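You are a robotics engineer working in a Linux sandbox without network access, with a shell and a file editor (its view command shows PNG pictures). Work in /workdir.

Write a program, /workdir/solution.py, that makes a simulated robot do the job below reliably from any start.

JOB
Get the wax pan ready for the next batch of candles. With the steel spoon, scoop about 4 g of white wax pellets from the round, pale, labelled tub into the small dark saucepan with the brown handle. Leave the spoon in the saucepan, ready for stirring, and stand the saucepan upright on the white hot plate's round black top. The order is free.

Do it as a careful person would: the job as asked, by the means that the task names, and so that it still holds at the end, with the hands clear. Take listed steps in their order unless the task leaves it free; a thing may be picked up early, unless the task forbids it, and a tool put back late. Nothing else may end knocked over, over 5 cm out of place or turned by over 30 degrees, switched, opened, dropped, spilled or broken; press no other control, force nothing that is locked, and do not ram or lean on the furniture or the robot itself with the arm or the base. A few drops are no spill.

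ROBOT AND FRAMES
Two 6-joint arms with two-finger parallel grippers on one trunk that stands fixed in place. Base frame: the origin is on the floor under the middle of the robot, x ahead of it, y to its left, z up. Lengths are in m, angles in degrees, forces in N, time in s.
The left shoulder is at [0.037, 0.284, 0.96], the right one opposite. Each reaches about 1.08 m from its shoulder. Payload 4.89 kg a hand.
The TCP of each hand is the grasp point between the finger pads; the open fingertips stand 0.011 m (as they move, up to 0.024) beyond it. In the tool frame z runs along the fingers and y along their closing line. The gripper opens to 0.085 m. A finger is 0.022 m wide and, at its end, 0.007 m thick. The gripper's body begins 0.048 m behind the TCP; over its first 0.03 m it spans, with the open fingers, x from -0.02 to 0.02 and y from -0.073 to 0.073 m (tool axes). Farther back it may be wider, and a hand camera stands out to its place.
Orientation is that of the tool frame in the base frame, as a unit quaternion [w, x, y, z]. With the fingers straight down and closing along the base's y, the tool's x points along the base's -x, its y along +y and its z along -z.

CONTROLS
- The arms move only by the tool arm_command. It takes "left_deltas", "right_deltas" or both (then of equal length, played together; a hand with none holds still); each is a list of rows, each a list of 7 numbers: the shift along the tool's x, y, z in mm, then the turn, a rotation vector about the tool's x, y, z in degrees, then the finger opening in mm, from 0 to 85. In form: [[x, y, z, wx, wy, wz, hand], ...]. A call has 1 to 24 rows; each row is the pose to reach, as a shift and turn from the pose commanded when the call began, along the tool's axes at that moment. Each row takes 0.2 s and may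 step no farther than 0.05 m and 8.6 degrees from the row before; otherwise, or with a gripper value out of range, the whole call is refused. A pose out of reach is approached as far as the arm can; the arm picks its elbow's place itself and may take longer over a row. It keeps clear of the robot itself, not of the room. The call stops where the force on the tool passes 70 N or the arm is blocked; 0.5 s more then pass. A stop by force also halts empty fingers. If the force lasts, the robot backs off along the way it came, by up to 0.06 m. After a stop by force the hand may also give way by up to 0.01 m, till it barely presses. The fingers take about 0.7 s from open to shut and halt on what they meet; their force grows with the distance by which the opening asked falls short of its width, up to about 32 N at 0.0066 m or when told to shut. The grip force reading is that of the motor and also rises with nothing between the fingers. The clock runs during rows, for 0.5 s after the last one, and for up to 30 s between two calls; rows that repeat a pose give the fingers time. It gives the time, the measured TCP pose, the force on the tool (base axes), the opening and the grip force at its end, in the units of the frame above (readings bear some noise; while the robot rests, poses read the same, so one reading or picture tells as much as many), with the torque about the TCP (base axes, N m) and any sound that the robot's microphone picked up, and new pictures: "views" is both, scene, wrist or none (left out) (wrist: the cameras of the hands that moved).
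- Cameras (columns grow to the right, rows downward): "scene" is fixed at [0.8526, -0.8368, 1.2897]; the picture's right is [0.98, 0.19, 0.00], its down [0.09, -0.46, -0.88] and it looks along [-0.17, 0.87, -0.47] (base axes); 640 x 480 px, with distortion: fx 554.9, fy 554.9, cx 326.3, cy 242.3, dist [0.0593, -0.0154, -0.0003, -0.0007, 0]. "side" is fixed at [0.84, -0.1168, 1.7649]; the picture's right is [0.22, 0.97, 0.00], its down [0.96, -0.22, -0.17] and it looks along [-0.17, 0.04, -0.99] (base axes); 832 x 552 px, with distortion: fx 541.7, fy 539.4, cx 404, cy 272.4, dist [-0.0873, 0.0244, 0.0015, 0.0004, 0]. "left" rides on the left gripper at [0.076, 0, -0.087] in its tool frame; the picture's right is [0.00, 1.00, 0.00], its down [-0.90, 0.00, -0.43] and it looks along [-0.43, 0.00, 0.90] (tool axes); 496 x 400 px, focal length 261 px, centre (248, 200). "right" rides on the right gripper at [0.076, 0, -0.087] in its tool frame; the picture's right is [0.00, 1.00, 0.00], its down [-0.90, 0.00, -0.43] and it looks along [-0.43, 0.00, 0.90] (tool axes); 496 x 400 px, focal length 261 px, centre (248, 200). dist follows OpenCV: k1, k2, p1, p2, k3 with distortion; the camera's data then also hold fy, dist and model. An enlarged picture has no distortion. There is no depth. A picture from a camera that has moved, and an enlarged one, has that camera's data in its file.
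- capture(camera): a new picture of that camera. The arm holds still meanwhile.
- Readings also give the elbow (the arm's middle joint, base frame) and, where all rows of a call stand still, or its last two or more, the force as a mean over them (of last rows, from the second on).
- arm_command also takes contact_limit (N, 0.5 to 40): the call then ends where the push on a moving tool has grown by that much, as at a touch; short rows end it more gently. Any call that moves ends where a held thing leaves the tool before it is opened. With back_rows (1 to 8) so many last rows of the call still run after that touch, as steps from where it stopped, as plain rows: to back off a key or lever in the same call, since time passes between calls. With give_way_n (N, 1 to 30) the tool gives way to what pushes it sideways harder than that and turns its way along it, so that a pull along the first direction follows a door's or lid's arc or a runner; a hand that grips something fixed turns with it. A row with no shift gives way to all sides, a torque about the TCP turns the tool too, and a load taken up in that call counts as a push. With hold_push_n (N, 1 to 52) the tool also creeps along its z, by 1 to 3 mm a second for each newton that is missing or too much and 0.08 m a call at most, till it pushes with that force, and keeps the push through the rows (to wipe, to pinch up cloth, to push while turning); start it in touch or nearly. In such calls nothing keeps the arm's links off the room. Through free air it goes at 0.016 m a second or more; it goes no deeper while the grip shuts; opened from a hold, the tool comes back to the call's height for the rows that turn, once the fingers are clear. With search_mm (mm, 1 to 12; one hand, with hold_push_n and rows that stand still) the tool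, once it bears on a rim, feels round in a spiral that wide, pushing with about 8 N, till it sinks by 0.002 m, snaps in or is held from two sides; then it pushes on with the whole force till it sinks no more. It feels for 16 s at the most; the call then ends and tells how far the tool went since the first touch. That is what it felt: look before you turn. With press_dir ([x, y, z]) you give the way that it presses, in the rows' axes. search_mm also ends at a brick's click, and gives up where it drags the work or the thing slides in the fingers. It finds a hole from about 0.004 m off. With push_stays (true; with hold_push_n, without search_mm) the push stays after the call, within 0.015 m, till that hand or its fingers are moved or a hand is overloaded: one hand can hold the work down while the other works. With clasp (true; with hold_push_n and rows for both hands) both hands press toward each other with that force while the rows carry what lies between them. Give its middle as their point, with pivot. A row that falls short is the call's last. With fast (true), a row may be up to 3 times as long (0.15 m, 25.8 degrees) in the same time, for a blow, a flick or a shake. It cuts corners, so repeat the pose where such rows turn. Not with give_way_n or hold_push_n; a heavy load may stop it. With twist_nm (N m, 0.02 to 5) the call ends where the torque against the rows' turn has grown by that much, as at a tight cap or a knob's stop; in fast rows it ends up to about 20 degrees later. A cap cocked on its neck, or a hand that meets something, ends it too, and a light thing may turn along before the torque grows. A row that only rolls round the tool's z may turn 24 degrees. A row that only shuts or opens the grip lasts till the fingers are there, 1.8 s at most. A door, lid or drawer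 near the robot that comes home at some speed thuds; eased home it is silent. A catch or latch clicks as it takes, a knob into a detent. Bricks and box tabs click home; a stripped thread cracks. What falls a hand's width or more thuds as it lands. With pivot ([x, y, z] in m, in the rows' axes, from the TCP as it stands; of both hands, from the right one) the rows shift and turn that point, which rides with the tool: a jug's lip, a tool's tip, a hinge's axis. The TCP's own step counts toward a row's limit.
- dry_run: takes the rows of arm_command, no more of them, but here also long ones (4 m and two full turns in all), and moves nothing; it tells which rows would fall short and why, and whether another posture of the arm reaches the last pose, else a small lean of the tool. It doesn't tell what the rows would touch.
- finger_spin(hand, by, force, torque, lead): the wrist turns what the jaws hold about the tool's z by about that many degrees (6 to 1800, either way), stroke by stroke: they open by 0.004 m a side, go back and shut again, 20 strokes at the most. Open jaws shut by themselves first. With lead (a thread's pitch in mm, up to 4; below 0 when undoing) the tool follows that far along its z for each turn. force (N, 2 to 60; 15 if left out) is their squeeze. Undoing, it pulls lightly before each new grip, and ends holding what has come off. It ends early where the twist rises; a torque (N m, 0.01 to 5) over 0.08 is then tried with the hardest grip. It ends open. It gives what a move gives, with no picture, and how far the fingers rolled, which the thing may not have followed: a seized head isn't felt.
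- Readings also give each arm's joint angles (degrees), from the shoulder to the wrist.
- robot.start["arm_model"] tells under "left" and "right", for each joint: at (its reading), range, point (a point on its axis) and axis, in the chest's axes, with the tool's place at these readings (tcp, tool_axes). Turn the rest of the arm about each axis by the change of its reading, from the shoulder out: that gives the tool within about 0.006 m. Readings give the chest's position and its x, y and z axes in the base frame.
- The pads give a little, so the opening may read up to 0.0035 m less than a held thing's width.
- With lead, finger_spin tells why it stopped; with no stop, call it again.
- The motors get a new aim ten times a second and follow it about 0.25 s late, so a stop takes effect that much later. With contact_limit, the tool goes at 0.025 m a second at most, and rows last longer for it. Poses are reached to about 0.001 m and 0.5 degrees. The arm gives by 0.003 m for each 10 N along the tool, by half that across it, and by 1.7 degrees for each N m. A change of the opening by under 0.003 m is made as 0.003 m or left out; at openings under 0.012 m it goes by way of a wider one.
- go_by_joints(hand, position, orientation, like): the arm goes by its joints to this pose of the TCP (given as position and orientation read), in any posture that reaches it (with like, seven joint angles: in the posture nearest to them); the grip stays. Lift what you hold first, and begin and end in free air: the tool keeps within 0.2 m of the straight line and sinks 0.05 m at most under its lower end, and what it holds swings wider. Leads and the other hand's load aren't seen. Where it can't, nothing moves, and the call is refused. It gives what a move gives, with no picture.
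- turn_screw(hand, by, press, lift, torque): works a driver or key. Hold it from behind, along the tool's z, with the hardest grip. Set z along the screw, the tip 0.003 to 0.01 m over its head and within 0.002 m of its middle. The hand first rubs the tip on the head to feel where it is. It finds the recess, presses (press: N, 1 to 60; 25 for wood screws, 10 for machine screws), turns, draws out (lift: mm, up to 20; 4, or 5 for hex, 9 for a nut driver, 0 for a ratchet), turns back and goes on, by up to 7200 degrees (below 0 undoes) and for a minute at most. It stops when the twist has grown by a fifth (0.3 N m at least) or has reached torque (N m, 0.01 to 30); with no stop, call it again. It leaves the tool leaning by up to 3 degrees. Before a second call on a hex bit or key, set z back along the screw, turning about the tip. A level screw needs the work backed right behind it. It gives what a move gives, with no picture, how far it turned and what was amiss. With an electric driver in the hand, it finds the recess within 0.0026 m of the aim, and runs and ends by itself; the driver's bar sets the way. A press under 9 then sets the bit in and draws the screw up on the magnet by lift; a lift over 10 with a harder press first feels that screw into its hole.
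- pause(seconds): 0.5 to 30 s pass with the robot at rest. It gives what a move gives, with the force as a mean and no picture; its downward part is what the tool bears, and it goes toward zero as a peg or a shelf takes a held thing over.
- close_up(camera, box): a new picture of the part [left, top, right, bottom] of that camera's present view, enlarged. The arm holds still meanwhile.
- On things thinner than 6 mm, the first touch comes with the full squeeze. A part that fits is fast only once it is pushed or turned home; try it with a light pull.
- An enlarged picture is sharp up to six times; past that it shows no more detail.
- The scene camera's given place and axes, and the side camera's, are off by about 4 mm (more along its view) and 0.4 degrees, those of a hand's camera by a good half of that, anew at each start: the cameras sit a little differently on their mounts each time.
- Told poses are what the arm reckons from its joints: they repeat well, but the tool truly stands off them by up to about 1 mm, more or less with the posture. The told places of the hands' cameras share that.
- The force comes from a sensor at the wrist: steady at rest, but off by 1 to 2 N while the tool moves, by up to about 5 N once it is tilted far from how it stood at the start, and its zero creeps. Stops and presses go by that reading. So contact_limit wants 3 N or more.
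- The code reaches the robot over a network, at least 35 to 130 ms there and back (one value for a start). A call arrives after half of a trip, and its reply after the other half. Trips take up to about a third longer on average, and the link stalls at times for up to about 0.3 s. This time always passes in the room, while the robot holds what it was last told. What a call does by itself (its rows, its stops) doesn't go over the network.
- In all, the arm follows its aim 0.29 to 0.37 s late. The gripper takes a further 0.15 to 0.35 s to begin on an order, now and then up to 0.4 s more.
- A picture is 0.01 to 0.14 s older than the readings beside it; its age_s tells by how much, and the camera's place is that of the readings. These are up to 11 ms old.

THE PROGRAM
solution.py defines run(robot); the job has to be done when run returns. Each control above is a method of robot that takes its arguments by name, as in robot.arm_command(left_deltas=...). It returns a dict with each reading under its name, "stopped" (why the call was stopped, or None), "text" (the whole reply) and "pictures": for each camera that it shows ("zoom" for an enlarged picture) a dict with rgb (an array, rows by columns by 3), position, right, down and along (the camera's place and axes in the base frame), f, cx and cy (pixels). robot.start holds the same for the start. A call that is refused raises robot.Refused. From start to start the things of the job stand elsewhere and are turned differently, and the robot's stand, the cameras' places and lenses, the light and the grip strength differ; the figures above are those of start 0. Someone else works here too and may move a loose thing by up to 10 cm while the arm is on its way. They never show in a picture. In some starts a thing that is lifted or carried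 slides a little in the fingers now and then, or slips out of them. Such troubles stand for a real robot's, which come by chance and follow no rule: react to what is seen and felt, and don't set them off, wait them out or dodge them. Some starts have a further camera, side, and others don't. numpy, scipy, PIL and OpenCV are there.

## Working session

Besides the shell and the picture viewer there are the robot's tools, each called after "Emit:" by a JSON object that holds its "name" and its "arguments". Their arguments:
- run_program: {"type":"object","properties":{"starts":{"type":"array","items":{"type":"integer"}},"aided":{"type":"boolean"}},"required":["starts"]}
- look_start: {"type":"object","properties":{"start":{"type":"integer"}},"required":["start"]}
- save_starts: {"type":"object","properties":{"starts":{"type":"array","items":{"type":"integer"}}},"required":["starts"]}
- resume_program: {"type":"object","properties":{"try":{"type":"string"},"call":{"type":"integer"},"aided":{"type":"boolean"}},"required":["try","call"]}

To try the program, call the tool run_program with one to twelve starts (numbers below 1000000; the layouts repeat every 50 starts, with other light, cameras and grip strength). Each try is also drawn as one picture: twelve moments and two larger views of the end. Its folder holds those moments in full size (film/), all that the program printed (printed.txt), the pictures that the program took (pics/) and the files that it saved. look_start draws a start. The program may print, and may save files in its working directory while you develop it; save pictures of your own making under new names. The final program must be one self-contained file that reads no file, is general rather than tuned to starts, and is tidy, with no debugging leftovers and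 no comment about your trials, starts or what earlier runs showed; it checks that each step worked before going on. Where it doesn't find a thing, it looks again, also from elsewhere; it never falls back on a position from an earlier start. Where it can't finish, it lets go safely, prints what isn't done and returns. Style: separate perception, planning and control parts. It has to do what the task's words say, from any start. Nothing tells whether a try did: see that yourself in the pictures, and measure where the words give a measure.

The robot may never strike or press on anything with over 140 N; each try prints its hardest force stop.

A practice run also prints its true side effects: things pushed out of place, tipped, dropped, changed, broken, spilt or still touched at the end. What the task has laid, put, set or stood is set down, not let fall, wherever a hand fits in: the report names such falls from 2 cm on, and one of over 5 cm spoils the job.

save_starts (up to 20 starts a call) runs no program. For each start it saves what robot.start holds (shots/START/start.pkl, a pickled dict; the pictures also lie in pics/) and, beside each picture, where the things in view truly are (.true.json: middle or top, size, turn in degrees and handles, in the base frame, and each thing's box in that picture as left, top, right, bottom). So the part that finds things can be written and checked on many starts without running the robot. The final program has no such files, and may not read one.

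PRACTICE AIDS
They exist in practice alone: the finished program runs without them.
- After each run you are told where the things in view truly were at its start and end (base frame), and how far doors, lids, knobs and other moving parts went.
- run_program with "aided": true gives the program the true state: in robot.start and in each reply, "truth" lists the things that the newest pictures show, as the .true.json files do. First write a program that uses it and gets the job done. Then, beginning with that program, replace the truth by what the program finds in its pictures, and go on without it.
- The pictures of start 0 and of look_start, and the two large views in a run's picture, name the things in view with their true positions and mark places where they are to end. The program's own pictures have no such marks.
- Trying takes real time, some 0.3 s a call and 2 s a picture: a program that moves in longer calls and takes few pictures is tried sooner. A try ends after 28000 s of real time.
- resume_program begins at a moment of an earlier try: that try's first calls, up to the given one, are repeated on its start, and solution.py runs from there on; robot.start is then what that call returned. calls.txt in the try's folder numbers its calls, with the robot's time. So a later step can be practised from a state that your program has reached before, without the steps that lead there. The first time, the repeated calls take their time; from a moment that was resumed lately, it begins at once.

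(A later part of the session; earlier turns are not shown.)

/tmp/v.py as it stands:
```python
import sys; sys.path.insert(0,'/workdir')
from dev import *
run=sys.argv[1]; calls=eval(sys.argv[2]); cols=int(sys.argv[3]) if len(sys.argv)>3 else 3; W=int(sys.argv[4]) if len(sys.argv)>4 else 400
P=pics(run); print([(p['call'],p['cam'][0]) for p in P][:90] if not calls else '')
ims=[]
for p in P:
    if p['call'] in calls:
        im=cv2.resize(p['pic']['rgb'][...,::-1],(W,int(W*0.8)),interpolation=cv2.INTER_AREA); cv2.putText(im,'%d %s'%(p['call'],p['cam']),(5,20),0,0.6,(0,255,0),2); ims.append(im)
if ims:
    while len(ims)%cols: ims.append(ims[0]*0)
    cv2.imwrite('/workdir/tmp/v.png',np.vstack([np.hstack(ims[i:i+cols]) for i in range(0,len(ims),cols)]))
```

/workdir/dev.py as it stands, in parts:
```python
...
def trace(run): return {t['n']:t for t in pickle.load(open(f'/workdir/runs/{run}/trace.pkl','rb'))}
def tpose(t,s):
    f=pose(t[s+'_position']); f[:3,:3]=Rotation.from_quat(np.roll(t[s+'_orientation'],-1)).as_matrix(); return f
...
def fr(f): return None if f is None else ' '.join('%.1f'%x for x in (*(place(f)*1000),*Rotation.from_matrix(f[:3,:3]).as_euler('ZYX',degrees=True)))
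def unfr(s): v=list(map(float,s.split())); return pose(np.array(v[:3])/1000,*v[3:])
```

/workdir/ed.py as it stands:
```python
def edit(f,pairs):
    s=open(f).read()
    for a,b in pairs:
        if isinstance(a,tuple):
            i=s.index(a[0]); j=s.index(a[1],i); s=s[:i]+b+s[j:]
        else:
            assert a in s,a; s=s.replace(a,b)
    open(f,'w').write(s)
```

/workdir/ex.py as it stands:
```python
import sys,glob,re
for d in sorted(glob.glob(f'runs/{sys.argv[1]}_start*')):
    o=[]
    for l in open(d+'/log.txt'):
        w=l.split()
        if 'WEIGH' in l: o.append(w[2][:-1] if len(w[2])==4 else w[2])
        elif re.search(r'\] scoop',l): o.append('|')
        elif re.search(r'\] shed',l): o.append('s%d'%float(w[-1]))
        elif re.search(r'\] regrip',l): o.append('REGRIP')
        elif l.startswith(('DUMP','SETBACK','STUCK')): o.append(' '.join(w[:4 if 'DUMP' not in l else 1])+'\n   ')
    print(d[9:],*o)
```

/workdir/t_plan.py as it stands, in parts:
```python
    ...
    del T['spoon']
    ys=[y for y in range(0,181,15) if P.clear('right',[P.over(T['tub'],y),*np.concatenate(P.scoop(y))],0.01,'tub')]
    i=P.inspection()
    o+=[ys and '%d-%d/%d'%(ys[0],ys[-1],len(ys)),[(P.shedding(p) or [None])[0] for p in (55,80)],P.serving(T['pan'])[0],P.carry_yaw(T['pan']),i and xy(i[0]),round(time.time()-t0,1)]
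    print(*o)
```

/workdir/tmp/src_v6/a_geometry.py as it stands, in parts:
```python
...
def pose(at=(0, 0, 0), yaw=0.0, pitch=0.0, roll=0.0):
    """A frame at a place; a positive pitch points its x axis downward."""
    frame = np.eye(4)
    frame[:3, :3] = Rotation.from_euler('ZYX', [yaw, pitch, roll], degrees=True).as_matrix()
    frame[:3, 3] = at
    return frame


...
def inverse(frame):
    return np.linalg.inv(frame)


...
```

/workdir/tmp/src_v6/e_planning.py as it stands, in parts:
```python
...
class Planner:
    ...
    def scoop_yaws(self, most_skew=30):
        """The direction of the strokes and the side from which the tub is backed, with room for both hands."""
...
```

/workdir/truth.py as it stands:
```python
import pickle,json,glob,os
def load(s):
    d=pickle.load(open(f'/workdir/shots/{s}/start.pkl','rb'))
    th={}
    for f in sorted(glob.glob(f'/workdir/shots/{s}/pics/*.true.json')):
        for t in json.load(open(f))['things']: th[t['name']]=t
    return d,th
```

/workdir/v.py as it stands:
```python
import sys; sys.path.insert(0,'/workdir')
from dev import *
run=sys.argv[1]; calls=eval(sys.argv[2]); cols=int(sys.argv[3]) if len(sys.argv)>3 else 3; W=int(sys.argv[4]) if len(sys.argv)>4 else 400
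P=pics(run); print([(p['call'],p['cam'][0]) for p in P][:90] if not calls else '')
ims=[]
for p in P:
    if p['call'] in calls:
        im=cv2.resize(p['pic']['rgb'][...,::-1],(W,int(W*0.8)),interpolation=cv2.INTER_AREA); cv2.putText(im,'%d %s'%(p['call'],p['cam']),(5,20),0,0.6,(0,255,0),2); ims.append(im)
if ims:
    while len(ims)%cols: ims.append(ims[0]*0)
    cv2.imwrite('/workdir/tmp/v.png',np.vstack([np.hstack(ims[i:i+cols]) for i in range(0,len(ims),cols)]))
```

```bash
cd /workdir && sed -i "s/o.append('s%d'%float(w\[-1\]))/o.append('s'+w[-1][:2])/" ex.py; python ex.py 035 | tail -8; cat tr.py; python tr.py 035_start34 right 17 67; python v.py 035_start34 "[18,42,61,71]" 2 700
```

```text
start59 | SETBACK spoon was let
    ssh | 5.9 s45 4.9 s47 4.9 s50 4.0
start6 | 5.1 s43 4.8 s45 4.8 s48 4.6 s50 4.7 s53 3.8
start8 | SETBACK spoon was let
    ssh | 5.9 s45 4.7 REGRIP | 6.2 s46 5.2 s49 4.8 s51 4.6 s54 4.2 SETBACK pan slipped out
   
start9 | SETBACK spoon was let
    ssh | 7.1 s48 6.3 s54 5.9 s59 4.9 s61 3.7
from dev import *
def P(t,s):
    f=pose(t[s+'_position']); f[:3,:3]=Rotation.from_quat(np.roll(t[s+'_orientation'],-1)).as_matrix(); return f
if __name__=='__main__':
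    run,s,a,b=sys.argv[1],sys.argv[2],int(sys.argv[3]),int(sys.argv[4])
    T=pickle.load(open(f'runs/{run}/trace.pkl','rb'))
    print(run,' '.join('%d@%.1f:%.1f/%.0f z%.0f f%s%s'%(t['n'],t['clock'],t[s+'_opening']*1000,t[s+'_finger_force'],P(t,s)[2,3]*1000-760,np.round(t[s+'_contact_force']).astype(int).tolist(),'!' if t['stopped'] else '') for t in T if a<=t['n']<=b and s in t['hand']))
035_start34 17@52.0:25.6/0 z117 f[0, 0, 0] 19@54.0:25.6/0 z42 f[0, -1, 0] 20@56.0:25.6/0 z30 f[0, 0, 0]! 21@56.8:25.6/0 z31 f[0, 0, 0] 22@58.5:13.6/42 z31 f[0, -1, 0] 23@60.4:0.0/33 z118 f[0, 0, -1]! 24@61.5:0.0/34 z140 f[0, 0, -1] 25@63.6:0.0/34 z187 f[0, 0, -1] 27@65.2:0.0/34 z166 f[0, 0, -1] 29@66.9:0.0/34 z201 f[0, -1, 0] 31@82.2:26.0/0 z117 f[0, 0, 0] 32@83.8:26.0/0 z42 f[-1, 0, -1] 33@85.7:26.0/0 z29 f[-1, 0, 0]! 34@86.6:26.0/0 z30 f[-1, 0, -1] 35@88.4:0.0/32 z31 f[0, 0, 1] 36@90.1:26.0/0 z30 f[-1, 0, -1] 37@91.5:26.0/0 z96 f[0, 0, -1] 38@92.8:26.0/0 z140 f[0, 0, -1] 39@94.3:26.0/0 z181 f[0, 0, -1] 41@95.8:26.0/0 z170 f[0, 0, -1] 43@97.6:26.0/0 z204 f[0, 0, 0] 45@103.7:26.0/0 z117 f[0, 0, -1] 46@105.3:26.0/0 z42 f[0, 0, 0] 47@107.2:26.0/0 z29 f[0, 0, 0]! 48@108.0:26.0/0 z30 f[0, 0, -1] 49@109.7:0.0/32 z31 f[0, 0, 1] 50@111.3:26.0/0 z30 f[0, 0, -1] 51@112.8:26.0/0 z96 f[0, 0, -1] 52@114.0:26.0/0 z141 f[0, 0, -1] 53@115.5:26.0/0 z182 f[-1, 0, 0] 55@117.2:26.0/0 z170 f[0, 0, -1] 57@118.9:26.0/0 z204 f[0, -1, 0] 59@128.3:26.0/0 z137 f[0, 0, 0] 60@130.6:26.0/0 z114 f[-1, 0, 0] 62@132.6:26.0/0 z40 f[0, 0, 0] 63@134.6:26.0/0 z30 f[0, 0, 0]! 64@135.4:26.0/0 z30 f[0, 0, -1] 65@136.9:13.6/41 z30 f[0, 0, -1] 66@139.7:0.0/34 z120 f[0, 0, -1]! 67@140.6:0.0/34 z139 f[0, 0, -1]
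```

View /workdir/tmp/v.png

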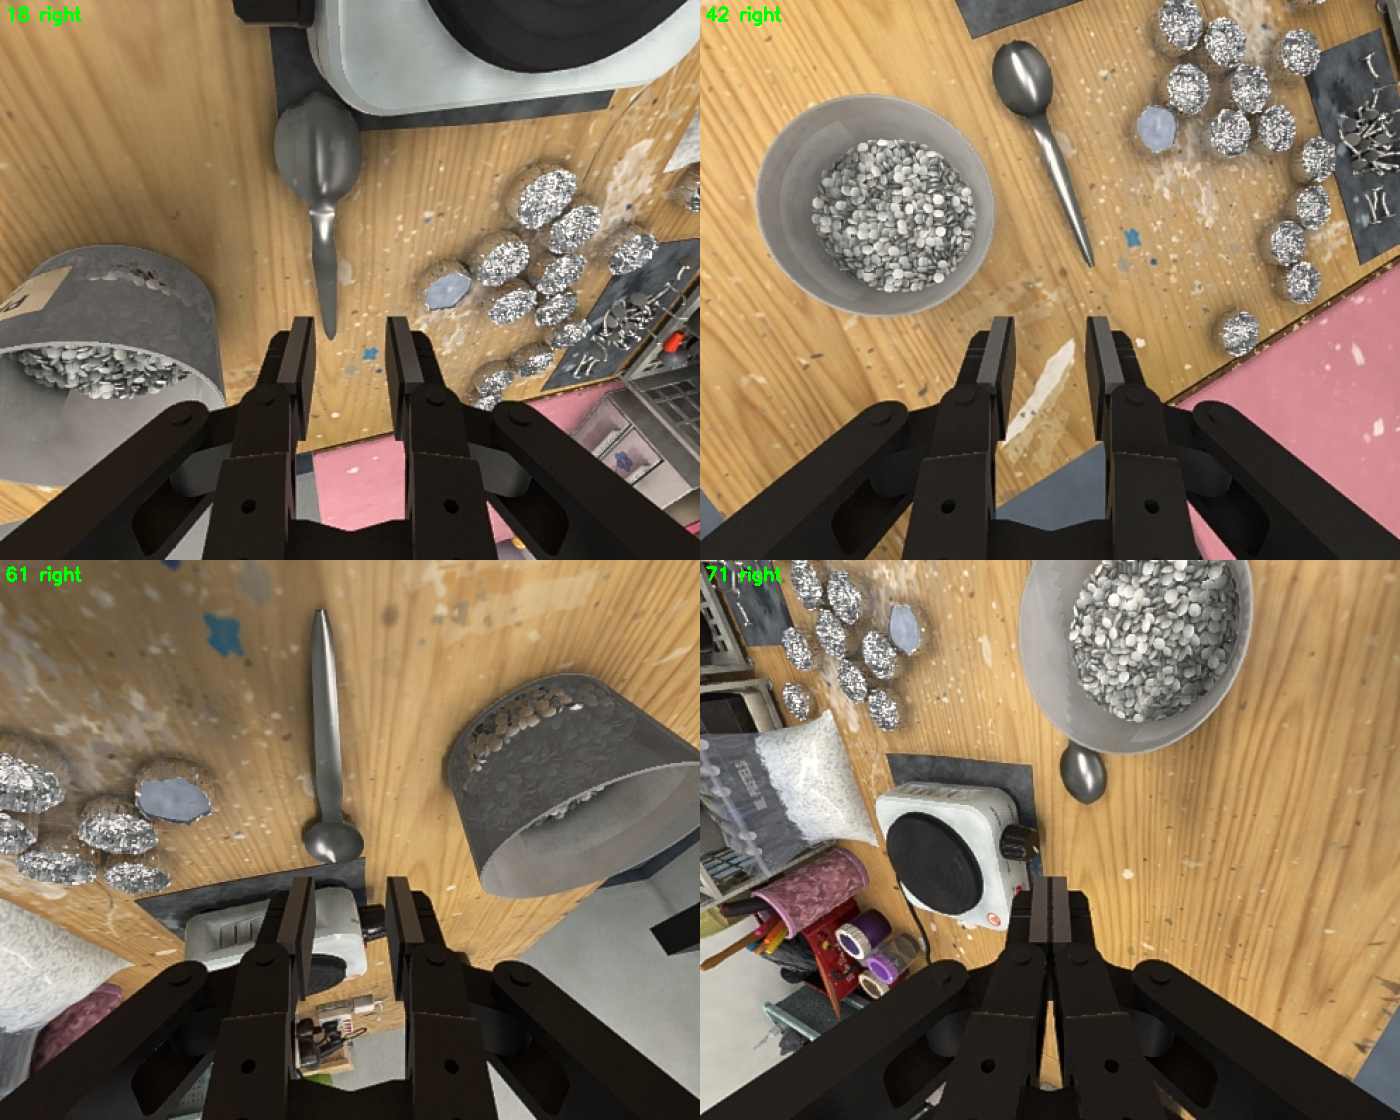

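```bash
cd /workdir && cat t_pick.py; python - <<'E'
from ed import edit
edit('t_plan.py',[(("    ys=[y for","    print(*o)"),"    o+=[P.scoop_yaws(),round(time.time()-t0,1)]\n"),("print(*o)","print(*o,end=' | ')")])
E
(OMP_NUM_THREADS=1 python t_plan.py "range(20)" > tmp/a.txt &  OMP_NUM_THREADS=1 python t_plan.py "range(20,40)" > tmp/b.txt; wait); cat tmp/a.txt tmp/b.txt | sed 's/(100, 100)//g'; echo; grep -A7 -E "SPOON.* -?1[67][0-9]\.[0-9] agree 0\.[5-9]" runs/0[23]*/log.txt | grep -E "SPOON|gap|SETB|STUCK|hand_over|park" | cut -c6-120
```

```text
from t_plan import *
for s in eval(sys.argv[1]):
    d,t=load(s); T=true_frames(t); T['spoon']=T['spoon']@pose(roll=-13.5); P=Planner(d,T); P.table=fake_table(t)
    sp=T['spoon']
    if P.offering(sp): continue
    o=[]
    for side,turn in product(('right','left'),(0,180)):
        g=first((roll,lean,at) for roll,lean,at in product((0,7,-7,14,-14),(0,15,-15,30,-30),P.necks+[-0.08,-0.1,-0.12]) if P.can_pick(side,sp@edge_grip(sp,at,lean,roll,turn)))
        o.append('%s%d:%s'%(side[0],turn,g and '%d/%d/%d'%(g[0],g[1],g[2]*1000)))
    r=P.parking(sp)
    print(s,fr(sp),*o,'->',r and (r[0],fr(r[1]),len(r[2]),fr(r[2][-1])))
0 stay r x-44 park 0.80,-0.09/90/lo  0.6 | 1 stay r x-44 park 0.76,-0.03/90/lo  0.6 | 2 stay r x-44 park 0.76,-0.09/90/lo  0.4 | 3 stay r x-44 park 0.80,-0.09/90/lo  0.5 | 4 stay r x-44 park 0.78,-0.03/90/lo  0.6 | 5 0.76,0.16 r x-44 park 0.82,-0.06/90/lo  0.5 | 6 0.70,0.26 direct  0.1 | 7 stay r x-44 park 0.84,-0.03/90/lo  0.6 | 8 0.76,0.10 r x-44 park 0.84,0.03/90/lo (110, 110) 2.8 | 9 stay r x-44 park 0.80,-0.12/65/lo  0.6 | 10 0.70,0.04 r x-44 park 0.80,-0.00/90/lo  1.2 | 11 stay r x-44 park 0.80,-0.09/90/lo (120, 120) 0.5 | 12 0.76,0.18 r x-44 park 0.80,-0.09/90/lo  0.7 | 13 stay r x-44 park 0.76,-0.12/90/lo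  0.5 | 14 stay r x-44 park 0.80,-0.09/90/lo (110, 110) 0.7 | 15 stay r x-44 park 0.78,-0.06/65/HI  1.6 | 16 0.70,0.02 r x-44 park 0.82,-0.09/65/lo  0.6 | 17 stay direct  0.0 | 18 0.72,0.18 r x-44 park 0.78,-0.15/65/lo  0.6 | 19 0.72,0.18 r x-44 park 0.80,-0.12/65/lo  0.7 | 20 stay r x-44 park 0.84,0.06/90/lo  0.5 | 21 stay r x-44 park 0.80,-0.03/90/lo (80, 80) 0.6 | 22 stay r x-44 park 0.82,-0.03/90/lo  0.7 | 23 0.64,0.24 r x-44 park 0.78,-0.06/90/lo (120, 120) 0.7 | 24 0.74,0.16 r x-44 park 0.84,0.03/90/lo  0.9 | 25 stay direct  0.1 | 26 0.70,0.12 r x-44 park 0.84,-0.03/90/lo  0.6 | 27 stay r x-44 park 0.84,-0.00/90/lo  0.6 | 28 stay r x-44 park 0.68,-0.06/90/HI (90, 90) 1.0 | 29 0.70,0.28 l x-41 park 0.80,0.12/115/lo  1.2 | 30 0.68,0.14 l x-41 park 0.76,0.09/115/lo  0.7 | 31 0.70,0.22 r x-56 park 0.72,-0.18/90/lo  0.7 | 32 0.72,0.26 r x-44 park 0.82,-0.06/90/lo  0.6 | 33 0.70,0.06 r x-44 park 0.82,-0.09/65/lo  0.7 | 34 stay r x-41 park 0.76,0.12/65/HI  1.4 | 35 0.72,0.02 r x-44 park 0.86,-0.00/90/lo  1.2 | 36 0.70,0.10 r x-44 park 0.78,-0.15/65/lo  0.6 | 37 0.64,0.02 r x-44 park 0.78,-0.09/90/lo  0.5 | 38 0.66,0.20 r x-44 park 0.80,-0.00/90/lo  0.5 | 39 0.74,0.26 r x-44 park 0.84,-0.06/65/lo  0.7 | 
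030_start53/log.txt:  SPOON 932.2 -3.5 859.9 106.6 14.0 163.0 agree 0.53 () ([-0.0, 2.0, 7.0], 27)
030_start58/log.txt:  SPOON 998.4 140.3 864.7 19.7 11.5 179.7 agree 0.54 () ([-1.0, -0.0, 10.0], 27)
035_start34/log.txt:  SPOON 811.1 28.8 764.4 102.1 0.8 -179.9 agree 0.66 () ([-0.0, 0.0, -2.0], 175)
035_start34/log.txt-[73 t=147 r=407] park_spoon
035_start34/log.txt-STUCK found no way to lay the spoon within reach [('work', 1323), ('take_spoon', 1460), ('park_
```

```bash
cd /workdir && cat > t.py <<'E'
from dev import *
T=trace('035_start34')
for n,sp in ((22,'876.6 25.7 771.4 95.4 -0.1 -14.1'),(35,'881.4 -8.3 770.3 89.4 0.6 -11.3'),(49,'881.9 -8.1 770.3 90.8 0.6 -11.5'),(65,'886.8 -8.0 771.1 92.3 0.1 10.5')):
    t=tpose(T[n],'right'); print(n,fr(t),'|',fr(inverse(unfr(sp))@t@pose((0,0,0.024))))
E
python t.py; grep -l "face\|180\.\|179\." runs/0[012]*/printed.txt | head; grep -n "SPOON" runs/02*/log.txt runs/03[0-4]*/log.txt | awk '{ if ($8>140 || $8<-140) print }' | cut -c6-130 | head -20
```

```text
22 877.5 -15.0 790.8 91.6 14.4 165.5 | -46.8 -1.8 -3.6 -0.1 14.9 -179.9
35 879.3 -131.8 791.0 92.4 -13.8 168.3 | -117.6 -3.0 -4.0 0.1 -14.7 179.9
49 882.3 -130.4 791.2 93.8 -13.9 167.8 | -116.4 -2.8 -3.7 -0.0 -14.8 179.7
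65 891.2 -93.4 790.3 -94.0 29.3 167.8 | -73.5 2.5 -1.9 179.7 30.0 179.9
runs/003_start0/printed.txt
runs/004_start0/printed.txt
029_start5/log.txt:50:  SPOON 942.5 114.6 877.4 102.4 2.1 172.2 agree 0.46 () ([-2.0, -2.0, 13.0], 27)
030_start12/log.txt:49:  SPOON 984.6 -61.2 858.0 91.5 15.7 149.6 agree 0.57 () ([-2.0, 4.0, 6.0], 27)
030_start13/log.txt:46:  SPOON 894.1 -54.2 861.5 120.5 13.5 160.9 agree 0.45 () ([-1.0, -0.0, 8.0], 27)
030_start14/log.txt:18:  SPOON 844.1 -117.1 768.3 9.2 19.6 -175.8 agree 0.10 (False,) ([-47.0, 54.0, 23.0], 11)
030_start15/log.txt:36:  SPOON 755.6 -270.5 794.8 -2.2 24.1 -166.4 agree 0.36 (False,) ([5.0, 1.0, -6.0], 41)
030_start15/log.txt:75:  SPOON 753.1 -272.1 794.5 8.1 2.9 173.5 agree 0.12 (False,) ([-3.0, -11.0, -27.0], 41)
030_start15/log.txt:76:  SPOON 751.0 -269.3 808.2 0.4 26.6 179.0 agree 0.47 (True,) ([2.0, -1.0, 10.0], 41)
030_start15/log.txt:89:  SPOON 749.1 -271.6 803.1 -2.4 29.4 -158.7 agree 0.49 (True,) ([1.0, -2.0, 8.0], 41)
030_start15/log.txt:99:  SPOON 526.3 -209.5 763.9 -101.1 0.6 -143.6 agree 0.51 (True,) ([-167.0, 130.0, -64.0], 71)
030_start16/log.txt:49:  SPOON 982.6 -33.3 852.6 81.5 18.6 147.7 agree 0.59 () ([-1.0, 11.0, 4.0], 27)
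030_start53/log.txt:46:  SPOON 932.2 -3.5 859.9 106.6 14.0 163.0 agree 0.53 () ([-0.0, 2.0, 7.0], 27)
030_start58/log.txt:53:  SPOON 998.4 140.3 864.7 19.7 11.5 179.7 agree 0.54 () ([-1.0, -0.0, 10.0], 27)
030_start6/log.txt:41:  SPOON 914.8 169.2 855.3 100.4 15.0 152.3 agree 0.59 () ([-2.0, 4.0, 3.0], 27)
031_start1/log.txt:42:  SPOON 622.3 163.8 793.9 -15.4 15.3 146.7 agree 0.18 () ([3.0, -10.0, 1.0], 149)
031_start12/log.txt:41:  SPOON 757.5 -344.3 769.2 -17.2 22.0 166.7 agree 0.13 () ([-1.0, 15.0, -50.0], 51)
031_start15/log.txt:20:  SPOON 906.6 -185.0 764.8 7.7 10.4 146.0 agree 0.09 () ([-7.0, 41.0, 9.0], 13)
031_start5/log.txt:98:  SPOON 823.8 99.3 799.7 -0.4 12.5 147.6 agree 0.16 () ([2.0, -71.0, 10.0], 27)
031_start6/log.txt:27:  SPOON 830.0 -136.4 762.4 13.1 4.1 -142.6 agree 0.04 () ([4.0, 135.0, 16.0], 18)
032_start13/log.txt:90:  SPOON 750.2 -323.7 764.9 7.6 10.5 -143.2 agree 0.10 () ([-27.0, 99.0, 15.0], 8)
032_start29/log.txt:25:  SPOON 1001.1 -29.2 766.9 -16.7 -3.1 156.6 agree 0.01 () ([19.0, 33.0, -2.0], 11)
```

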